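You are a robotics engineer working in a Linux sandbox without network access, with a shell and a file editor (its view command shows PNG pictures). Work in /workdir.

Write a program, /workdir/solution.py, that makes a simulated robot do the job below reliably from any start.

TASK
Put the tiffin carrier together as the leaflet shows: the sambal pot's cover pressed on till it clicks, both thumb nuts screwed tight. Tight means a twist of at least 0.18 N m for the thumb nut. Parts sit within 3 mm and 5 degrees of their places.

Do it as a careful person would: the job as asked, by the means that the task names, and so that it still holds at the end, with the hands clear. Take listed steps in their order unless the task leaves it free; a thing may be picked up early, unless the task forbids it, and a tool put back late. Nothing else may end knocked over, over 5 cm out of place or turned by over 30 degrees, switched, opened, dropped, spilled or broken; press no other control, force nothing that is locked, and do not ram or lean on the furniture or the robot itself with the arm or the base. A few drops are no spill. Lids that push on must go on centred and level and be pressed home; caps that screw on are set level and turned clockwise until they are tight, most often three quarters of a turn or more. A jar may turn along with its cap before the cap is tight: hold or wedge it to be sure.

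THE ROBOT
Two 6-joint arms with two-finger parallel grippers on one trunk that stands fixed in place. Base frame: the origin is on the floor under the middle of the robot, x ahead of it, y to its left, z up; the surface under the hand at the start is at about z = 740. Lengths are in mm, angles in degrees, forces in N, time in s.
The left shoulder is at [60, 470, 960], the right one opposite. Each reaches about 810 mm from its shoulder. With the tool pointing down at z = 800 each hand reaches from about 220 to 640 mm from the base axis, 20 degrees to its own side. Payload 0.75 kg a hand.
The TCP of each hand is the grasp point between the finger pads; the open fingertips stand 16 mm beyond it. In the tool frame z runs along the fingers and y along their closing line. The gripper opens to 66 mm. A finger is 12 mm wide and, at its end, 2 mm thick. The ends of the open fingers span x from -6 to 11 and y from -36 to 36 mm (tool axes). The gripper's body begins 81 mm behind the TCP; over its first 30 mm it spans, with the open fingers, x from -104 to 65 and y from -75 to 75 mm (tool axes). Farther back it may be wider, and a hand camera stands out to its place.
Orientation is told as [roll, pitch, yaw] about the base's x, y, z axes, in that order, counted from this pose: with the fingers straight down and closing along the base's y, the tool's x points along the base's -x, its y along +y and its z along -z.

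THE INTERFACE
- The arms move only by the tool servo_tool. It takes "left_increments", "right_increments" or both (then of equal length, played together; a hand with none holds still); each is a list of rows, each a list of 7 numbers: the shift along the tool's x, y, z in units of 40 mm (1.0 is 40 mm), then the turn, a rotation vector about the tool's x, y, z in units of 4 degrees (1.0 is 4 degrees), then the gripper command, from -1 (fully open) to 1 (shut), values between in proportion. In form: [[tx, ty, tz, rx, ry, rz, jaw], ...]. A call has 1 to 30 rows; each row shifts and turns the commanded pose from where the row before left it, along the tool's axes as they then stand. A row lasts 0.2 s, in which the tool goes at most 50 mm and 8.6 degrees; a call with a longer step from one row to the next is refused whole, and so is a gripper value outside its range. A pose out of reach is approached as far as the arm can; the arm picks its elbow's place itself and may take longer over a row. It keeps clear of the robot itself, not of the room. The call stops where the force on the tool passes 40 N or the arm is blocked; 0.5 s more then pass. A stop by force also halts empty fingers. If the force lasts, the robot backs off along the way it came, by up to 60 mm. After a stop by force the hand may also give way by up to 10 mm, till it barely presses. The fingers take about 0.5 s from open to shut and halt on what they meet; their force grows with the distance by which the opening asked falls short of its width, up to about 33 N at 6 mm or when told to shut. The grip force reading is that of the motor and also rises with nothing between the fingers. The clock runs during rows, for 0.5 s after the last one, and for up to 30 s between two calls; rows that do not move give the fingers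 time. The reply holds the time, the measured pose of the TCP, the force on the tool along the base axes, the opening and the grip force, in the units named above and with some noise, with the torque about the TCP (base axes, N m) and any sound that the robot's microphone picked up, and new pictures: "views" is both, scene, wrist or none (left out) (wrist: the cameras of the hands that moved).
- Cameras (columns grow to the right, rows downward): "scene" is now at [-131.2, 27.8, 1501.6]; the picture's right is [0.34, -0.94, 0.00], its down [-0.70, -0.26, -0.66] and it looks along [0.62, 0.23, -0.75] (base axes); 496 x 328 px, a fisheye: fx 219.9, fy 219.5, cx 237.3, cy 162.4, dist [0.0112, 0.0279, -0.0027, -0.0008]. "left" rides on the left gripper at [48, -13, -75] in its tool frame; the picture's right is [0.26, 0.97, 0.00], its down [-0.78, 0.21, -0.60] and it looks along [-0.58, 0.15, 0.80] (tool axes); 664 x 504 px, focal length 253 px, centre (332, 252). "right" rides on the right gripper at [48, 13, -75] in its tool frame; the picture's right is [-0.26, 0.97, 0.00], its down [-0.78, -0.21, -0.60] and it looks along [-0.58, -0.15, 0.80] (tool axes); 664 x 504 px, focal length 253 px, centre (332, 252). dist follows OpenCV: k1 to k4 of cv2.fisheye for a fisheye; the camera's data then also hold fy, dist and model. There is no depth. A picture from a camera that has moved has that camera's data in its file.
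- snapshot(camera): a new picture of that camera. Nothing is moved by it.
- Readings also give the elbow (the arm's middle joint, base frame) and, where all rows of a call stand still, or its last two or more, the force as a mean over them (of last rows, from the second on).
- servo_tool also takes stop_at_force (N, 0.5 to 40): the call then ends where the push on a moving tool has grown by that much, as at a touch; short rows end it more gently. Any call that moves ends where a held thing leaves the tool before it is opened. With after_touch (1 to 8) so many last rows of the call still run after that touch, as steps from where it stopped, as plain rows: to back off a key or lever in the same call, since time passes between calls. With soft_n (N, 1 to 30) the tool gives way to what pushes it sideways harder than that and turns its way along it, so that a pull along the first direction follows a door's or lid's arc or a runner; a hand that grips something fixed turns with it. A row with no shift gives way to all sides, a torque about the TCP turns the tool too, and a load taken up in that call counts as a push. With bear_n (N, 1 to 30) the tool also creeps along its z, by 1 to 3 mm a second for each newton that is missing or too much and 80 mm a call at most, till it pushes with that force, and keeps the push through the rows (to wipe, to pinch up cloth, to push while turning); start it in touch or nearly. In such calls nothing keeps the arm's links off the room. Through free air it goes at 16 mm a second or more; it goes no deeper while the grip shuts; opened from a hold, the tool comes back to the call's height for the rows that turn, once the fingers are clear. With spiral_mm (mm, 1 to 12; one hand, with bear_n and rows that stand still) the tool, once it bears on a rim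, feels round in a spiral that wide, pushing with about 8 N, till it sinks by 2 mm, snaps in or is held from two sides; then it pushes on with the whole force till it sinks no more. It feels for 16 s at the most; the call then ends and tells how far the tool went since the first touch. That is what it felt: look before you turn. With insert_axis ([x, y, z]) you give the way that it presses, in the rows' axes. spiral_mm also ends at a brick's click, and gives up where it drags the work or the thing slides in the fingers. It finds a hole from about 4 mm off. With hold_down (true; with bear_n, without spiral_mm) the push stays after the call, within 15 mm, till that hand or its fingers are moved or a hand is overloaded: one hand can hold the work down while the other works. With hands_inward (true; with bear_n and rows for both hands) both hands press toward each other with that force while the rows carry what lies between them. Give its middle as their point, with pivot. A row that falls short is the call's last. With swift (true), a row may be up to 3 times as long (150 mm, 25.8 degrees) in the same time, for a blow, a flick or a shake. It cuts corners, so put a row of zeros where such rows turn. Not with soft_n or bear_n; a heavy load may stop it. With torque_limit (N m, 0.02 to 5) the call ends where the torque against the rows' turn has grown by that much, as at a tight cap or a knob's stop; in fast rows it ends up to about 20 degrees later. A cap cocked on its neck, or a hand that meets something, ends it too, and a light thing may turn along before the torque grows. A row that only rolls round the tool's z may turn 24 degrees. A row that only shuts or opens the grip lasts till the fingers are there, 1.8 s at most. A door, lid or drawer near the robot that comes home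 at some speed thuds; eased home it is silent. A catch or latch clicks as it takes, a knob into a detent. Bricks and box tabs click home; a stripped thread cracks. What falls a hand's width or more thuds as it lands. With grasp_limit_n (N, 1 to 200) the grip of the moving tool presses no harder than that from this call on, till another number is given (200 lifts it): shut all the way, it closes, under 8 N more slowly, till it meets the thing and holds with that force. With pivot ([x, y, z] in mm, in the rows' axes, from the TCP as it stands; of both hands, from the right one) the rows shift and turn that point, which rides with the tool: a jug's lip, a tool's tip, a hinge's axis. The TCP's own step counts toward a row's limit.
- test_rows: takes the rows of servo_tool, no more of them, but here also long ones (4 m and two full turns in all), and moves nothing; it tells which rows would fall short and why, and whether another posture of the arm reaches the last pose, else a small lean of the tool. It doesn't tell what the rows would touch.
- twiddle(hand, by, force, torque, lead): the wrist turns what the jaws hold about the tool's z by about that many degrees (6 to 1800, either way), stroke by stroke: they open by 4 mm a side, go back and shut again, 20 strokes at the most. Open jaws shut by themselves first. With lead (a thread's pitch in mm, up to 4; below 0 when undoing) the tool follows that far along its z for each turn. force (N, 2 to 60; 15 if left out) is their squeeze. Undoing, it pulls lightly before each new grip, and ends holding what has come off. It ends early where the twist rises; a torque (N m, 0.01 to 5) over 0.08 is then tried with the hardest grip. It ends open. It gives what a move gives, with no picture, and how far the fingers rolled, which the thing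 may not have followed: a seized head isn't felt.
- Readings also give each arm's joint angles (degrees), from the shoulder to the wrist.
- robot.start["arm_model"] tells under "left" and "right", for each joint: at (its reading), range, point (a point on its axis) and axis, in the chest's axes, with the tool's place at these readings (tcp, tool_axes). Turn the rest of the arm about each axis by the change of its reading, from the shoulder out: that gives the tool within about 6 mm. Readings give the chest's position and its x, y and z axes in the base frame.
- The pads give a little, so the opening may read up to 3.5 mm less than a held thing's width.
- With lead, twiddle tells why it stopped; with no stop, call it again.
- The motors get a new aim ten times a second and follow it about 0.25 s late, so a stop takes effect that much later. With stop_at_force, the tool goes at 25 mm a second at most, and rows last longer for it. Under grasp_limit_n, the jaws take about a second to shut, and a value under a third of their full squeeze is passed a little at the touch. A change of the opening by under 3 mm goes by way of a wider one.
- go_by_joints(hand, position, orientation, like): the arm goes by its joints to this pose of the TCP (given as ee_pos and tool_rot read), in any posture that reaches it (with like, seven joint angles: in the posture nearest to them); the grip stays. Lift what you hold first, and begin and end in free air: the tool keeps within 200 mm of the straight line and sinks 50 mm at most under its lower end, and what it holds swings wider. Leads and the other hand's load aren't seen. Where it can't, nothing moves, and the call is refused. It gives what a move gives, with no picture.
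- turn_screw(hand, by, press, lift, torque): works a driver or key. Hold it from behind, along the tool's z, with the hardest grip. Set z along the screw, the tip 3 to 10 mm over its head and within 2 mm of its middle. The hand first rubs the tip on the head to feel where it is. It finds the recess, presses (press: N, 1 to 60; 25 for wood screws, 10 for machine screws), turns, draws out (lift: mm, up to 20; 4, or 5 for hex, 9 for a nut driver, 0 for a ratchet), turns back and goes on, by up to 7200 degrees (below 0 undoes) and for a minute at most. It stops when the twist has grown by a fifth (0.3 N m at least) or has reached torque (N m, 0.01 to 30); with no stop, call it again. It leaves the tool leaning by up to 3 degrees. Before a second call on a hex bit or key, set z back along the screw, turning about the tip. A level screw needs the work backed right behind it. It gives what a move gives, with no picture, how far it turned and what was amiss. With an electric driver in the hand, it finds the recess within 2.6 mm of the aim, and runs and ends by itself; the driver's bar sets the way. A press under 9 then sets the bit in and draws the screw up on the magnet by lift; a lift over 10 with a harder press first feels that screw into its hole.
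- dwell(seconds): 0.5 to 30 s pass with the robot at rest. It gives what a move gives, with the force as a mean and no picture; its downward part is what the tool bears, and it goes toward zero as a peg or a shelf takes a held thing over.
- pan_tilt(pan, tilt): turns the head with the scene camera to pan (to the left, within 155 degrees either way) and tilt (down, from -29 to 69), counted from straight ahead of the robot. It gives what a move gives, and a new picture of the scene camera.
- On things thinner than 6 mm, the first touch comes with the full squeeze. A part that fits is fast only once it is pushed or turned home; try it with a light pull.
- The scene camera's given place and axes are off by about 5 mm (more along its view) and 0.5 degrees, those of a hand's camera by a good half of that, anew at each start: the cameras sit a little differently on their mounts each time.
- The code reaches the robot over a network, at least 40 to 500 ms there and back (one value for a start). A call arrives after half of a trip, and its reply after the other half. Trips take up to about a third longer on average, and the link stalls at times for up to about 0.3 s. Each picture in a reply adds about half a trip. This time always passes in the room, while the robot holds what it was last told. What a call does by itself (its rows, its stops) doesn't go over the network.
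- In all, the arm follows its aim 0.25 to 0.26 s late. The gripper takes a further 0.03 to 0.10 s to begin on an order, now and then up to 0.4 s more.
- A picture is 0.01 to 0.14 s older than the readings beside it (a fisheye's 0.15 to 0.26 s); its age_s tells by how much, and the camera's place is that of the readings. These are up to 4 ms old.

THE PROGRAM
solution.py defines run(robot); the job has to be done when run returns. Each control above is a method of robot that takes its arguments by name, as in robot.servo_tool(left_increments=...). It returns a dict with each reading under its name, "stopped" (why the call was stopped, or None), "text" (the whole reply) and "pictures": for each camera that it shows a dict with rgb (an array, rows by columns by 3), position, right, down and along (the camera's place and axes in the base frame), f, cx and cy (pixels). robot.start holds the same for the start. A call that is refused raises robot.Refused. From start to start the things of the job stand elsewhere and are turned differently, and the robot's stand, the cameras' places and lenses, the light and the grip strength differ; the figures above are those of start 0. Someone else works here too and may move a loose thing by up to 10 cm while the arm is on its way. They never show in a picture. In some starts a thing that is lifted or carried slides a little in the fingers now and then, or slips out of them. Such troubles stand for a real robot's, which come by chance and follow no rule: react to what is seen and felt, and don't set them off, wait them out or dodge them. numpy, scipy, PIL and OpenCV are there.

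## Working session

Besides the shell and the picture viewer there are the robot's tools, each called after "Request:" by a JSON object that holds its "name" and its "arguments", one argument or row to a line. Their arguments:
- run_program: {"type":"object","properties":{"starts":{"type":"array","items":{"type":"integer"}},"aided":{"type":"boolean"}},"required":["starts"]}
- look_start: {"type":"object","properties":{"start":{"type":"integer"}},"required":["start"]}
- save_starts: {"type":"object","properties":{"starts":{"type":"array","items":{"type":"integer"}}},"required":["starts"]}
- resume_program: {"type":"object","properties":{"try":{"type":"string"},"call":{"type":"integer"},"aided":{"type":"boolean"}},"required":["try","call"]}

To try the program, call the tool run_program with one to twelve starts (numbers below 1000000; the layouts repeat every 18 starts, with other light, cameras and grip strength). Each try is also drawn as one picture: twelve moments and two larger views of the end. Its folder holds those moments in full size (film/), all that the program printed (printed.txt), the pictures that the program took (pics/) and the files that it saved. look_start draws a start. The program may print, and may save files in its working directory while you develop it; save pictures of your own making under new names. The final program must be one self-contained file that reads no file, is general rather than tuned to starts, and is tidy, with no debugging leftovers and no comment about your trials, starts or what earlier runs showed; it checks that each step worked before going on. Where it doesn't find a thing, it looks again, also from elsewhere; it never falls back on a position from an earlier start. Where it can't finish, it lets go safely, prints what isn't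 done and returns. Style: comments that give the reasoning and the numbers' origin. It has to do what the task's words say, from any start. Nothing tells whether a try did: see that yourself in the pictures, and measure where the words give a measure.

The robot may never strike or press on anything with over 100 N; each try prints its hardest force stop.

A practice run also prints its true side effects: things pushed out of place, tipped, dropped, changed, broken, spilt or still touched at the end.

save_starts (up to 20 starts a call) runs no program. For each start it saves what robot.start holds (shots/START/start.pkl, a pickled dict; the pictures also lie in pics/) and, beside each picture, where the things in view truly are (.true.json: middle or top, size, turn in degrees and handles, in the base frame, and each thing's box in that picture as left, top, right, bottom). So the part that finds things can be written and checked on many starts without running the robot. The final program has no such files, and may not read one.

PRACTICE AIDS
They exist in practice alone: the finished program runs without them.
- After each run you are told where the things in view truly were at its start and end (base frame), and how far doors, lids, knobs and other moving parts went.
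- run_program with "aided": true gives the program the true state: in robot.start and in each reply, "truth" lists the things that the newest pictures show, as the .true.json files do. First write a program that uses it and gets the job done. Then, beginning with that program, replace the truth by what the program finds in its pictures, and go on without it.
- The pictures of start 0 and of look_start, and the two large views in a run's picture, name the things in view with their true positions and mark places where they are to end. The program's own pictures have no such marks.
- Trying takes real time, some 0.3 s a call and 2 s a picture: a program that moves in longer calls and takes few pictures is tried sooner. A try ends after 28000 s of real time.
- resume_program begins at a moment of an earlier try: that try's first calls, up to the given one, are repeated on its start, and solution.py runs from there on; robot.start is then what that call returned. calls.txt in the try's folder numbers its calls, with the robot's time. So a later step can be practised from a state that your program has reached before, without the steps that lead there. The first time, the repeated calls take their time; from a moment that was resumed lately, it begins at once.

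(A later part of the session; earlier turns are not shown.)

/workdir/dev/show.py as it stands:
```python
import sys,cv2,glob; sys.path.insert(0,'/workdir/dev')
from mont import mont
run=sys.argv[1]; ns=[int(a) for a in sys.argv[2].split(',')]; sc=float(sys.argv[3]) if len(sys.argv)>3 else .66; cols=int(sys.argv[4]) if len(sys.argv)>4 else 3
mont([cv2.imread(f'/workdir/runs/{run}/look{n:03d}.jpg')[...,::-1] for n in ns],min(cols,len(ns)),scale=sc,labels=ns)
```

```bash
cd /workdir; cut -c1-210 runs/010_start0/log.txt
```

```text
18 match 0.78 misfit 3.4 [ 0.6  -0.03  0.7  -2.38 -1.53 -0.73  1.37 -0.1  -0.97] [ 0.61  0.78  0.07 -2.13  0.67  1.5  -2.52 -0.36 -3.13]
site [330.   0. 740.] 29.999999999999996 []
fetch tiffin frame right [ 69.   0. 110.] 1.2246467991473532e-16
   look right tiffin frame match 0.84 share 0.88 [ 2.15  0.18 -1.52 -0.41  0.07 -0.37] 14
pick tiffin frame right miss [-0.49 -0.55 -1.22 -0.13  0.04  0.15] [ 49.  46. -34.   0.  78. 121.]
   width 5.2 32.9
   lifted 5.2
   look left tiffin frame match 0.75 share 0.82 [-3.24 -3.22 -1.4  -1.08 -0.83  0.2 ] 15
   look right tiffin frame match 0.84 share 0.65 [ 1.71  2.68 -1.89  0.61 -0.62 -0.03] 16
  studied true [333.0, 4.0, 848.0] yaw -150.0 tilt 2 | est [331.5  -1.6 848.4] yaw -150.1 tilt 1.6
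   lower [-1.37  2.18 -9.25  0.3  -0.09  0.55] [0.5, -2.8, 0.0] 5.2
   lower [-1.72 -1.24 -1.2  -0.35  0.16 -0.1 ] [2.0, 3.4, 9.3] 5.2
   lower [-1.1  -0.43 -1.07 -0.16  0.05 -0.1 ] [-2.6, -7.1, 0.9] 5.2
   lower [-1.33 -0.22 -0.97 -0.11 -0.02  0.3 ] [-0.5, -4.6, 4.7] 5.2
   look left tiffin frame match 0.81 share 0.94 [-1.7   0.6  -0.16 -0.09  0.04 -0.33] 17
set down true [333.0, 5.0, 824.0] yaw -150.0 tilt 0 | est [331.9  -0.3 824. ] yaw -150.3 tilt 0.0
fetch green tiffin tier left [28.3  45.29 36.  ] 1.6
   look left green tiffin tier match 0.86 share 0.74 [ 1.28  0.9  -0.11  0.14 -0.17  0.28] 18
pick green tiffin tier left miss [ 0.11  0.18  0.42  0.26  0.12 -0.25] [-33.  21.  28.  -2.  41.  20.]
   width 2.5 33.5
   lifted 2.5
   look right green tiffin tier match 0.85 share 0.94 [ 3.92  0.59 -5.16  1.   -0.54 -2.46] 19
   look right tiffin frame match 0.78 share 0.85 [-1.    0.25 -0.48  0.16 -0.49 -0.55] 19
   look right green tiffin tier match 0.54 share 0.95 [-1.01 -1.79 -8.03 -1.59  1.51  0.44] 20
   look right green tiffin tier match 0.80 share 0.95 [-2.25 -2.98 -8.49 -0.43  0.53 -0.82] 20
   look right tiffin frame match 0.80 share 0.80 [ 4.58  4.39 -3.72  0.19 -0.52 -0.44] 20
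   look left green tiffin tier match 0.91 share 0.44 [-3.77 -1.27  2.01  0.11  0.15  0.35] 21
   look left tiffin frame match 0.97 share 0.35 [ 4.27  1.83  1.47  0.29 -0.24 -0.51] 21
  studied true [335.0, 6.0, 904.0] yaw 28.0 tilt 2 | est [333.9   2.1 904.1] yaw 27.9 tilt 1.8 true [333.0, 5.0, 824.0] yaw -150.0 tilt 0 | est [331.9   1.  824.9] yaw -150.6 tilt 0.3
   settled [-0.54 -0.18  2.52 -0.14 -0.24  0.2 ]
   entered [-0.45  0.51  5.55 -0.12 -0.27  0.26]
   look right green tiffin tier match 0.84 share 0.89 [ 0.39 -1.15 -0.19 -0.57  0.12 -0.67] 22
   look right tiffin frame match 0.82 share 0.77 [ 0.02  0.43 -0.42 -0.01  0.03  0.02] 22
   look left green tiffin tier match 0.94 share 0.42 [-0.88  0.29  0.23  0.02  0.05  0.78] 23
   look left tiffin frame match 0.92 share 0.38 [ 0.63 -0.19  0.89  0.29 -0.13 -0.24] 23
  studied true [333.0, 4.0, 886.0] yaw 30.0 tilt 0 | est [331.7  -0.3 886.3] yaw 29.1 tilt 0.4 true [333.0, 5.0, 824.0] yaw -150.0 tilt 0 | est [331.2   0.7 825. ] yaw -150.7 tilt 0.4
   eyes [-0.43 -1.38 -5.5  -0.43 -0.98 -5.53]
   lower [  -0.57   -0.51 -101.76    0.38    0.12   -0.04] [0.7, -0.1, 1.6] 2.5
   lower [ -0.14  -0.06 -87.16   0.46   0.14  -0.14] [1.9, -1.4, 1.9] 2.5
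   lower [  0.25   0.82 -72.86   0.55   0.18   0.18] [1.2, -1.1, 1.7] 2.5
   lower [  0.29   0.44 -58.74   0.33  -0.    -0.09] [1.7, -0.7, 1.9] 2.5
   lower [  0.29   0.81 -45.24   0.42   0.14   0.23] [1.3, -2.0, 1.7] 2.5
   lower [  0.24  -1.46 -29.01  -0.01   0.06  -0.15] [-1.7, 3.7, 1.6] 2.5
   lower [ -0.67   1.93 -16.73   0.47   0.19   0.09] [0.1, -1.6, 1.4] 2.5
   lower [ 0.73 -0.55 -1.5   0.15  0.03 -0.09] [-0.6, 0.0, 2.4] 2.5
   lower [ 0.    0.93 -0.01  0.25  0.14  0.21] [-6.3, 9.9, 5.0] 2.5
   look right green tiffin tier match 0.87 share 0.81 [ 0.06 -0.5  -0.04  0.39 -0.19 -0.24] 24
   look right tiffin frame match 0.56 share 0.49 [-0.07 -0.41 -0.48  0.06 -0.23 -0.43] 24
   look left green tiffin tier match 0.78 share 0.77 [-0.47 -0.84  0.58 -0.   -0.05 -0.5 ] 25
   look left tiffin frame match 0.82 share 0.28 [ 0.62  2.53 -0.64 -0.18 -0.07  1.25] 25
SEAT green tiffin tier [ 0.08 -0.75  0.47  0.41 -0.51 -0.24] ['green tiffin tier', 'tiffin frame', 'green tiffin tier', 'tiffin frame'] true [333.0, 4.0, 770.0] yaw 29.0 tilt 0 | est [331.1   0.  770.6] yaw 28.
fetch tier divider left [-16.   0.  26.] 1.8900000000000001
   look left tier divider match 0.69 share 1.00 [-0.9  -6.24  0.36 -0.51  0.17 -0.59] 26
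pick tier divider left miss [-0.63 -0.1  -0.33 -0.06 -0.   -0.18] [-42.  29.  18.  19.  33. -59.]
   width 1.8 32.7
   lifted 1.8
   look right tier divider match 0.71 share 0.66 [ 0.35 -1.83  1.45 -2.02 -1.56 -1.26] 27
   look right green tiffin tier match 0.79 share 0.80 [ 0.27 -0.49 -0.78 -0.33  0.12  0.23] 27
   look right tier divider match 0.87 share 0.59 [-0.31  3.17 -0.61  0.86  0.69  1.72] 28
   look right green tiffin tier match 0.80 share 0.90 [-1.77  0.02  0.28 -0.26  0.1   0.17] 28
   look left tier divider match 0.83 share 0.28 [ 2.6  -0.03  0.55  1.12 -0.15  0.29] 29
   look left green tiffin tier match 0.76 share 0.62 [-0.19 -0.51 -0.43  0.47  0.32 -0.14] 29
  studied true [332.0, 7.0, 820.0] yaw -151.0 tilt 1 | est [330.4   2.3 822. ] yaw -61.1 tilt 1.1 true [333.0, 4.0, 770.0] yaw 29.0 tilt 0 | est [331.2  -0.9 770.5] yaw 29.0 tilt 0.4
   settled [-0.53  0.16  0.33  0.18  0.04 -0.13]
   entered [ 0.27 -0.06  6.08 -0.04 -0.12 -0.12]
   lower [-0.39 -0.16 -8.78 -0.02  0.06  0.08] [-0.2, -2.1, 2.8] 1.8
   lower [-0.35 -0.19 -0.37 -0.12  0.03  0.05] [-4.2, 6.8, 6.6] 1.8
   look right tier divider match 0.82 share 0.34 [-0.03  0.15 -0.41  0.22  0.15 -0.19] 30
   look right green tiffin tier match 0.85 share 0.80 [ 0.5   0.68  0.04 -0.39 -0.07  0.12] 30
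   look left tier divider match 0.00 share 0.09  31
   look left tier divider match 0.00 share 0.09  31
   look left green tiffin tier match 0.87 share 0.30 [-0.22 -0.22  0.16  0.36  0.31 -0.1 ] 31
  studied true [334.0, 4.0, 768.0] yaw -151.0 tilt 1 | est [331.9  -1.  768.6] yaw -61.7 tilt 1.7 true [334.0, 5.0, 770.0] yaw 29.0 tilt 0 | est [331.4  -0.3 770.7] yaw 29.0 tilt 0.4
   in hand at [ 0.21  0.37 -1.71  1.39  1.47 -0.62] 
   look right tier divider match 0.89 share 0.59 [ 0.02  0.95 -0.43 -0.19  0.16 -0.5 ] 32
   look right green tiffin tier match 0.87 share 0.91 [ 0.19  0.45 -0.24 -0.06 -0.07  0.14] 32
   look left tier divider match 0.75 share 0.56 [-0.01 -0.4  -0.24  0.08 -0.19  0.07] 33
   look left green tiffin tier match 0.74 share 0.80 [ 0.44 -0.35 -0.24  0.54 -0.07 -0.25] 33
SEAT tier divider [ 0.05  0.12 -2.34 -0.27 -0.29 -0.4 ] ['tier divider', 'green tiffin tier', 'tier divider', 'green tiffin tier'] true [335.0, 4.0, 768.0] yaw -151.0 tilt 0 | est [332.   -0.1 767.9] yaw -61.5 
fetch yellow tiffin tier left [ 0.  53.4 36. ] 0.0
   look left yellow tiffin tier match 0.82 share 0.59 [ 1.02  0.5   0.01  0.72  0.43 -0.28] 34
pick yellow tiffin tier left miss [-0.27  0.57 -0.12 -0.09  0.04  0.08] [-10.  49. -24.   1.  65.  -7.]
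   width 2.5 33.4
   lifted 2.5
   look right yellow tiffin tier match 0.79 share 0.91 [ 0.88  1.74 -1.91  1.11 -0.3   1.68] 35
   look right tiffin frame match 0.64 share 0.48 [-0.78  0.29 -0.03  0.05  0.41  0.07] 35
   look right yellow tiffin tier match 0.77 share 0.87 [ 0.67 -0.43 -2.71  0.08 -0.33 -0.17] 36
   look right tiffin frame match 0.58 share 0.27 [-1.5   0.11  0.12 -0.84  0.51 -0.1 ] 36
   look left yellow tiffin tier match 0.90 share 0.20 [ 0.84  0.66 -0.86  0.12  0.33  0.06] 37
   look left tiffin frame match 0.92 share 0.04 [-0.4  -0.03  0.12  0.01  0.02  0.11] 37
   look left tiffin frame match 0.92 share 0.04 [-0.46 -0.13  0.15  0.01 -0.03  0.15] 37
  studied true [332.0, 8.0, 911.0] yaw -149.0 tilt 1 | est [331.2   3.4 911.5] yaw 30.6 tilt 1.2 true [333.0, 5.0, 824.0] yaw -150.0 tilt 0 | est [332.5   0.9 824.7] yaw -151.0 tilt 0.4
   settled [-0.49  0.25 -0.54  0.12  0.06  0.13]
   entered [ 0.13  0.16  4.33 -0.24 -0.28  0.1 ]
   look right yellow tiffin tier match 0.84 share 0.82 [ 0.38  0.01 -1.18 -0.05 -0.25 -0.02] 38
   look right tiffin frame match 0.62 share 0.28 [ 1.49  0.8   0.93  0.38 -0.16  0.69] 38
   look left yellow tiffin tier match 0.90 share 0.20 [-0.27  0.48  0.65  0.1   0.36  0.01] 39
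   look left tiffin frame match 0.87 share 0.06 [-0.68 -0.59 -0.13 -0.11  0.13 -0.41] 39
   look left tiffin frame match 0.87 share 0.06 [-0.74 -0.56 -0.15 -0.08  0.11 -0.43] 39
  studied true [333.0, 5.0, 886.0] yaw -151.0 tilt 0 | est [331.9   1.7 886.2] yaw 28.9 tilt 0.4 true [333.0, 5.0, 824.0] yaw -150.0 tilt 0 | est [331.4   0.6 824.9] yaw -150.3 tilt 0.2
   eyes [ 0.69 -0.26 -5.32  0.7   1.7  -5.69]
   lower [ -1.67   0.48 -59.24   0.24   0.28   0.12] [0.7, -0.1, 2.2] 2.5
   lower [ -0.13   1.4  -46.87   0.5   -0.22   0.05] [0.6, -1.7, 3.0] 2.5
   lower [ -1.4    1.13 -34.83   0.44   0.11  -0.02] [0.9, -1.9, 1.7] 2.5
   lower [ -1.15   0.7  -22.64   0.42   0.13  -0.1 ] [1.0, -1.8, 1.5] 2.5
   lower [ -1.14   0.94 -11.06   0.49   0.2   -0.16] [1.6, -1.3, 2.2] 2.5
   lower [-1.21  2.11 -1.71  0.63  0.19  0.19] [-0.8, -0.4, 5.1] 2.5
   lower [-0.68  1.6  -1.5   0.44  0.09 -0.01] [-1.4, 3.2, 3.5] 2.5
   lower [-0.72  1.75 -1.51  0.49  0.   -0.01] [-2.4, 2.8, 4.2] 2.5
   look right yellow tiffin tier match 0.81 share 0.82 [ 1.11 -1.22  1.15  0.14 -0.09  0.02] 40
   look right tiffin frame match 0.65 share 0.40 [-2.3   1.62 -0.76  0.31  0.53 -0.22] 40
   look left yellow tiffin tier match 0.75 share 0.61 [-0.63  0.07  0.04  0.6   0.99 -0.23] 41
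   look left tiffin frame match 0.69 share 0.05 [ 0.1  -1.08 -0.02 -0.08 -0.1   0.18] 41
   look left tiffin frame match 0.69 share 0.05 [ 0.07 -1.14  0.13  0.09 -0.16  0.23] 41
SEAT yellow tiffin tier [-0.84  0.34  1.47  0.84  0.97  0.18] ['yellow tiffin tier', 'tiffin frame', 'yellow tiffin tier'] true [334.0, 3.0, 816.0] yaw -150.0 tilt 0 | est [332.6   0.  816.4] yaw 29.6 tilt 1.1
fetch pink tiffin tier right [ 0.  53.4 36. ] 0.0
   look right pink tiffin tier match 0.69 share 0.68 [-0.26  1.03 -0.26  0.51 -0.31 -0.18] 42
pick pink tiffin tier right miss [-0.17  0.2   0.34  0.11 -0.07 -0.21] [24. 30. 12. -1. 49. 25.]
   width 2.5 33.4
   lifted 2.5
   look left pink tiffin tier match 0.68 share 0.86 [ 0.24  2.22 -1.62  0.52  0.12 -0.85] 43
   look left tiffin frame match 0.65 share 0.48 [ 2.37 -0.18 -0.12  0.2  -0.63  0.06] 43
   look left pink tiffin tier match 0.67 share 0.88 [ 0.72 -0.84  0.05 -0.79  0.49 -0.16] 44
   look left tiffin frame match 0.69 share 0.30 [ 0.89 -2.84  0.29 -0.74 -0.21  0.53] 44
   look right pink tiffin tier match 0.89 share 0.23 [-0.14 -0.19  1.02  0.42 -0.06  0.01] 45
   look right tiffin frame match 0.00 share 0.03  45
   look right tiffin frame match 0.00 share 0.03  45
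  studied true [334.0, 1.0, 909.0] yaw -151.0 tilt 1 | est [333.9  -3.2 907.8] yaw -151.1 tilt 1.1 true [333.0, 4.0, 824.0] yaw -150.0 tilt 0 | est [333.   -0.5 825.3] yaw -150.3 tilt 0.4
   settled [ 0.53  0.26 -1.48 -0.22 -0.09 -0.23]
   entered [-0.57 -0.09  3.1   0.02 -0.18 -0.03]
   look left pink tiffin tier match 0.72 share 0.82 [ 0.11 -0.73 -0.   -0.37  0.27 -0.17] 46
   look left tiffin frame match 0.69 share 0.24 [ 0.17 -1.13  1.04  0.07 -0.47  0.72] 46
   look right pink tiffin tier match 0.87 share 0.23 [ 0.08  0.15 -0.25  0.51 -0.17  0.  ] 47
   look right tiffin frame match 0.92 share 0.04 [-0.55 -1.08  0.16 -0.05 -0.24 -0.44] 47
   look right tiffin frame match 0.92 share 0.04 [-0.16 -2.37  0.56 -1.15  1.77  0.38] 47
  studied true [334.0, 3.0, 890.0] yaw -150.0 tilt 0 | est [333.5  -1.1 889.3] yaw -150.4 tilt 0.1 true [333.0, 4.0, 824.0] yaw -150.0 tilt 0 | est [333.5  -0.6 825.8] yaw -149.5 tilt 0.9
   eyes [ 1.29  0.01 -4.21  1.32  2.15 -2.34]
   look left pink tiffin tier match 0.71 share 0.86 [-0.04 -0.43 -0.3  -0.36 -0.03 -0.24] 48
   look left tiffin frame match 0.64 share 0.29 [-0.28 -0.56 -0.32 -0.26  0.17 -0.3 ] 48
   look right pink tiffin tier match 0.89 share 0.23 [-0.06 -0.14  0.3   0.32 -0.23  0.01] 49
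   look right tiffin frame match 0.83 share 0.04 [-0.27 -0.81  0.06  0.   -0.47 -0.75] 49
   look right tiffin frame match 0.85 share 0.05 [-0.19 -0.91 -0.03  0.17 -0.61 -0.68] 49
  studied true [334.0, 3.0, 902.0] yaw -150.0 tilt 0 | est [334.3  -1.2 901.3] yaw -150.7 tilt 0.1 true [334.0, 4.0, 824.0] yaw -150.0 tilt 0 | est [333.9  -1.  825.8] yaw -149.8 tilt 0.7
   settled [-0.2   0.38 -0.22 -0.17  0.19 -0.13]
   entered [-0.13  0.06  1.91 -0.14  0.09 -0.03]
   look left pink tiffin tier match 0.71 share 0.83 [-0.13 -1.05 -0.23 -0.59  0.22 -0.18] 50
   look left tiffin frame match 0.60 share 0.22 [ 0.01 -1.19 -0.13 -0.15  0.12 -0.31] 50
   look right pink tiffin tier match 0.91 share 0.22 [ 0.18  0.43 -0.06  0.51 -0.16 -0.  ] 51
   look right tiffin frame match 0.92 share 0.04 [-0.21 -0.96  0.2  -0.21  0.37  0.05] 51
   look right tiffin frame match 1.00 share 0.04 [-0.15 -1.22  0.27 -0.35  0.77  0.13] 51
  studied true [334.0, 3.0, 891.0] yaw -150.0 tilt 0 | est [333.6  -1.5 890.8] yaw -149.9 tilt 0.4 true [334.0, 4.0, 824.0] yaw -150.0 tilt 0 | est [333.7  -0.8 825.8] yaw -150.1 tilt 0.6
   eyes [ 1.26  1.37 -2.81  1.28  0.9  -0.93]
   look left pink tiffin tier match 0.67 share 0.87 [ 0.22 -0.59 -0.22 -0.21 -0.05  0.04] 52
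   look left tiffin frame match 0.71 share 0.29 [ 0.07 -0.77  0.23 -0.15 -0.05  0.06] 52
   look right pink tiffin tier match 0.91 share 0.22 [ 0.25  0.3   0.12  0.48 -0.15  0.01] 53
   look right tiffin frame match 0.79 share 0.05 [-0.09 -0.78  0.03 -0.05  0.   -0.18] 53
   look right tiffin frame match 0.77 share 0.05 [-0.28 -0.41 -0.1   0.    0.26 -0.53] 53
  studied true [333.0, 2.0, 903.0] yaw -150.0 tilt 0 | est [333.2  -2.7 902.4] yaw -150.1 tilt 0.1 true [334.0, 4.0, 824.0] yaw -150.0 tilt 0 | est [333.7  -0.9 825.9] yaw -150.0 tilt 0.6
   settled [ 0.15  0.29 -0.84 -0.07 -0.28  0.15]
   entered [ 0.32 -0.26  4.38  0.13 -0.64  0.15]
   look left pink tiffin tier match 0.74 share 0.77 [ 0.07 -0.4  -0.28 -0.22  0.15 -0.17] 54
   look left tiffin frame match 0.63 share 0.25 [-0.46 -0.46  0.64  0.12 -0.01  0.33] 54
   look right pink tiffin tier match 0.93 share 0.23 [ 0.49  0.36 -0.18  0.34 -0.17  0.01] 55
   look right tiffin frame match 1.00 share 0.05 [-0.07 -0.84  0.02  0.   -0.46 -0.66] 55
   look right tiffin frame match 1.00 share 0.05 [-0.1  -0.61 -0.02  0.12 -0.49 -0.86] 55
  studied true [333.0, 3.0, 889.0] yaw -150.0 tilt 1 | est [332.5  -1.6 888.1] yaw -150.3 tilt 0.6 true [334.0, 4.0, 824.0] yaw -150.0 tilt 0 | est [333.8  -0.9 826.1] yaw -149.6 tilt 0.7
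   eyes [ 2.12 -0.23 -4.84  2.13  1.39 -4.84]
   lower [  0.3   -1.46 -15.28  -0.48  -0.06  -0.13] [-0.3, 0.3, 2.3] 2.5
   lower [-0.17 -1.33 -1.7  -0.47  0.08  0.19] [-1.1, -1.0, 1.0] 2.5
   lower [ 0.09 -0.91 -0.03 -0.28 -0.04  0.1 ] [-5.8, -7.4, 0.9] 2.5
   look left pink tiffin tier match 0.86 share 0.64 [ 0.55 -0.89 -0.53 -0.95  0.42 -0.23] 56
   look left tiffin frame match 0.60 share 0.38 [ 0.25 -0.96 -1.8  -0.6   0.25 -0.64] 56
   look right pink tiffin tier match 0.62 share 0.57 [ 0.69  1.16  0.67  1.54 -1.44  1.05] 57
   look right tiffin frame match 0.85 share 0.05 [-0.15 -0.02 -0.13 -0.02  0.1  -0.29] 57
   look right tiffin frame match 0.85 share 0.05 [-0.12 -0.14 -0.15 -0.16  0.49 -0.26] 57
SEAT pink tiffin tier [ 0.48  0.27  0.81  0.97 -0.97  1.17] ['pink tiffin tier', 'tiffin frame', 'pink tiffin tier'] true [334.0, 4.0, 862.0] yaw -149.0 tilt 0 | est [333.8  -0.7 861.8] yaw -148.9 tilt 1.6
Traceback (most recent call last):
  File "solution.py", line 1531, in run
    insert(room,N('pot'),N('pink tiffin tier'),shift(z=7),5,45)
    ~~~~~~^^^^^^^^^^^^^^^^^^^^^^^^^^^^^^^^^^^^^^^^^^^^^^^^^^^^^
  File "solution.py", line 1396, in insert
    arm, grasp, goal = fetch(room, thing, base.pose @ seat, shown + 20, room.arms)
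                       ~~~~~^^^^^^^^^^^^^^^^^^^^^^^^^^^^^^^^^^^^^^^^^^^^^^^^^^^^^^
  File "solution.py", line 1305, in fetch
    set_aside(room, thing, apply(room.site, FRAME.points), way_from)
    ~~~~~~~~~^^^^^^^^^^^^^^^^^^^^^^^^^^^^^^^^^^^^^^^^^^^^^^^^^^^^^^^
  File "solution.py", line 1296, in set_aside
    raise Trouble(f"there is no place to move the {thing.name} to")
<run_path>.Trouble: there is no place to move the sambal pot to
```

```bash
cd /workdir; tail -40 runs/010_start1/log.txt | cut -c1-210; echo; tail -12 runs/010_start2/log.txt | cut -c1-210; echo;  tail -8 runs/010_start4/log.txt | cut -c1-210
```

```text
   look right tiffin frame match 0.56 share 0.40 [-0.52  2.76 -0.28 -0.03  0.17 -1.31] 28
   look left green tiffin tier match 0.71 share 0.55 [-1.21 -2.55  1.31 -0.43 -0.21  0.52] 29
   look left tiffin frame match 0.71 share 0.24 [ 0.65  2.87  0.72 -0.98 -0.05  0.66] 29
SEAT green tiffin tier [-0.86  0.34  0.08 -0.5   0.16  0.72] ['green tiffin tier', 'tiffin frame', 'green tiffin tier', 'tiffin frame'] true [350.0, -73.0, 770.0] yaw -180.0 tilt 0 | est [342.8 -74.4 768.9] yaw
fetch tier divider left [ 0.  0. 26.] 2.5
   look left tier divider match 0.89 share 0.69 [-3.14 -0.68  0.77 -0.39  0.04 -1.08] 30
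pick tier divider left miss [-0.45 -0.   -0.58  0.17  0.44  0.18] [ -52.   29.   25.   57.   28. -102.]
   width 1.8 33.2
   lifted 1.8
   look right tier divider match 0.85 share 0.41 [-6.33  1.25  1.77  0.1   1.11 -0.79] 31
   look right green tiffin tier match 0.82 share 0.67 [ 1.04  0.75 -0.37  0.02 -0.29 -0.4 ] 31
   look right tier divider match 0.67 share 0.42 [-0.23 -1.08  1.2   0.02  0.14  0.39] 32
   look right green tiffin tier match 0.69 share 0.80 [-0.04 -1.06 -1.27 -0.48  0.03 -0.52] 32
   look left tier divider match 0.71 share 0.27 [ 1.17  0.22 -0.87  1.15 -0.21  0.69] 33
   look left green tiffin tier match 0.73 share 0.56 [ 0.66 -1.57 -0.33  1.02 -0.25  0.47] 33
  studied true [349.0, -68.0, 821.0] yaw -180.0 tilt 1 | est [341.5 -65.5 824.4] yaw -90.1 tilt 2.1 true [350.0, -73.0, 770.0] yaw -180.0 tilt 0 | est [342.7 -72.9 769.5] yaw -0.3 tilt 0.4
   settled [-0.13 -0.51  2.18 -0.37  0.22  0.01]
   entered [-0.15 -0.06  5.44 -0.42 -0.04 -0.1 ]
   lower [ -0.38   1.1  -10.76   0.     0.    -0.1 ] [1.7, -0.9, 3.2] 1.8
   lower [-1.28  1.98 -1.86  0.32  0.06 -0.22] [-2.1, 3.4, 7.7] 1.8
   lower [-1.5   2.26 -1.86  0.42  0.13 -0.27] [-1.6, 4.2, 7.7] 1.8
   lower [-1.49  2.26 -1.76  0.42  0.13 -0.27] [-2.5, 3.9, 8.9] 1.8
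   look right tier divider match 0.00 share 0.16  34
   look right tier divider match 0.00 share 0.16  34
   look right green tiffin tier match 0.61 share 0.77 [ 0.67 -3.53 -0.96 -0.75  0.05 -0.46] 34
   look left tier divider match 0.00 share 0.16  35
   look left tier divider match 0.00 share 0.16  35
   look left green tiffin tier match 0.91 share 0.28 [0.73 0.33 0.5  0.98 0.04 0.4 ] 35
  studied true [351.0, -78.0, 768.0] yaw -180.0 tilt 1 | est [343.7 -74.8 771. ] yaw -90.0 tilt 0.5 true [350.0, -76.0, 770.0] yaw -179.0 tilt 0 | est [343.6 -76.  769.3] yaw -0.4 tilt 0.3
Traceback (most recent call last):
  File "solution.py", line 1528, in run
    insert(room,N('divider'),N('green tiffin tier'),shift(z=6.6)@about(2,90),30,55)
    ~~~~~~^^^^^^^^^^^^^^^^^^^^^^^^^^^^^^^^^^^^^^^^^^^^^^^^^^^^^^^^^^^^^^^^^^^^^^^^^
  File "solution.py", line 1403, in insert
    study(room, arm, [base], views=0, loose=0.5)
    ~~~~~^^^^^^^^^^^^^^^^^^^^^^^^^^^^^^^^^^^^^^^
  File "solution.py", line 1201, in study
    raise Trouble(f"the {other.name} is not to be seen where it should be")
<run_path>.Trouble: the tier divider is not to be seen where it should be


  studied true [331.0, 0.0, 768.0] yaw -151.0 tilt 0 | est [331.5  -0.3 768.2] yaw -61.0 tilt 0.2 true [330.0, 1.0, 770.0] yaw 29.0 tilt 0 | est [330.    0.7 769.9] yaw 28.5 tilt 0.1
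Traceback (most recent call last):
  File "solution.py", line 1528, in run
    insert(room,N('divider'),N('green tiffin tier'),shift(z=6.6)@about(2,90),30,55)
    ~~~~~~^^^^^^^^^^^^^^^^^^^^^^^^^^^^^^^^^^^^^^^^^^^^^^^^^^^^^^^^^^^^^^^^^^^^^^^^^
  File "solution.py", line 1403, in insert
    study(room, arm, [base], views=0, loose=0.5)
    ~~~~~^^^^^^^^^^^^^^^^^^^^^^^^^^^^^^^^^^^^^^^
  File "solution.py", line 1201, in study
    raise Trouble(f"the {other.name} is not to be seen where it should be")
<run_path>.Trouble: the tier divider is not to be seen where it should be


                       ~~~~~^^^^^^^^^^^^^^^^^^^^^^^^^^^^^^^^^^^^^^^^^^^^^^^^^^^^^^
  File "solution.py", line 1305, in fetch
    set_aside(room, thing, apply(room.site, FRAME.points), way_from)
    ~~~~~~~~~^^^^^^^^^^^^^^^^^^^^^^^^^^^^^^^^^^^^^^^^^^^^^^^^^^^^^^^
  File "solution.py", line 1296, in set_aside
    raise Trouble(f"there is no place to move the {thing.name} to")
<run_path>.Trouble: there is no place to move the sambal pot to
```

View /workdir/runs/010_start0/film.png

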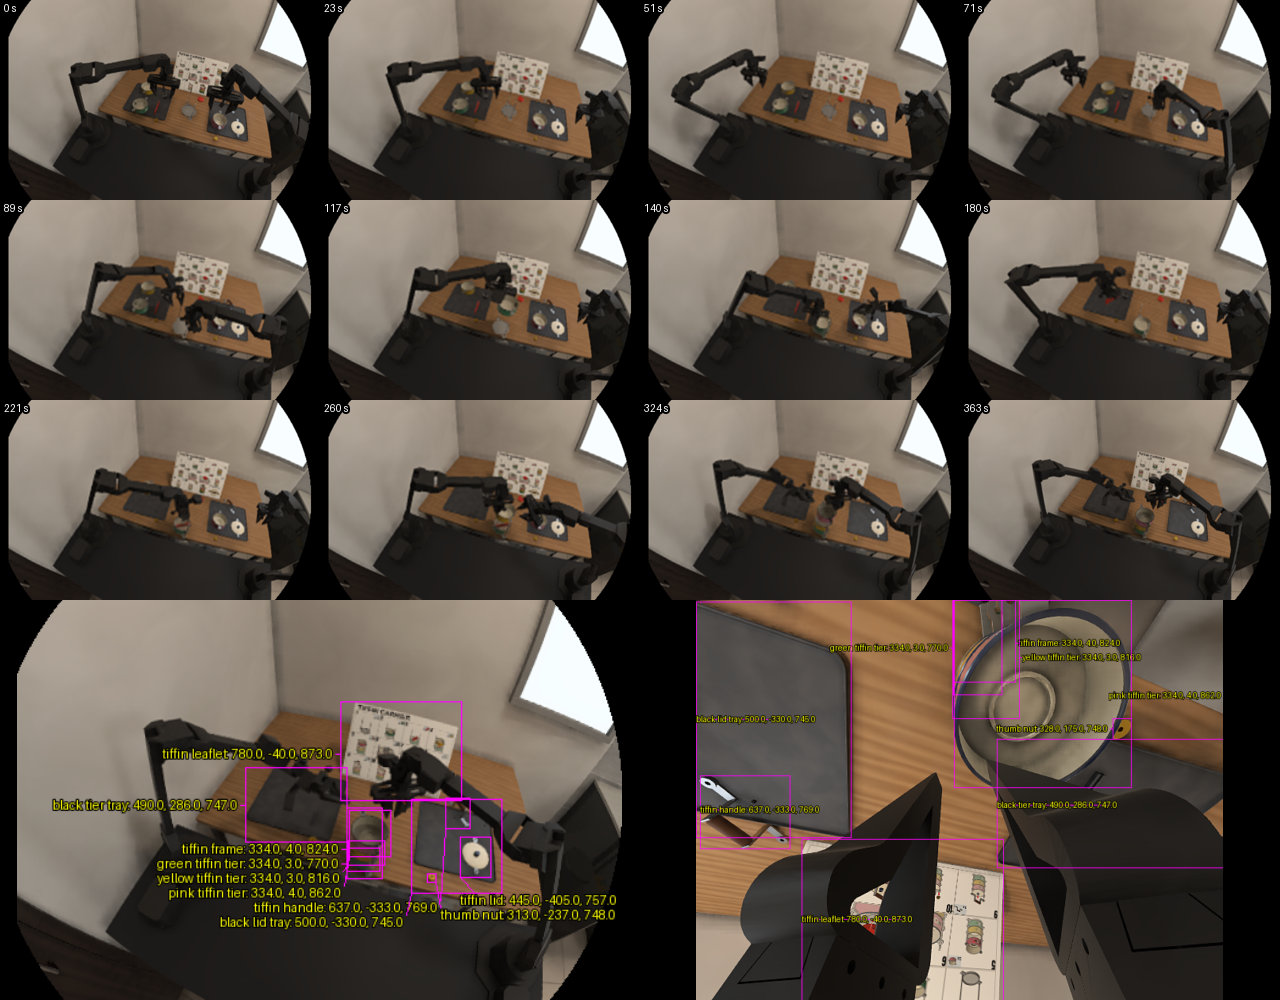

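```bash
cd /workdir; python3 dev/show.py 010_start0 43,44,45,46,47,54 0.66 3
```

```text
(no output)
```

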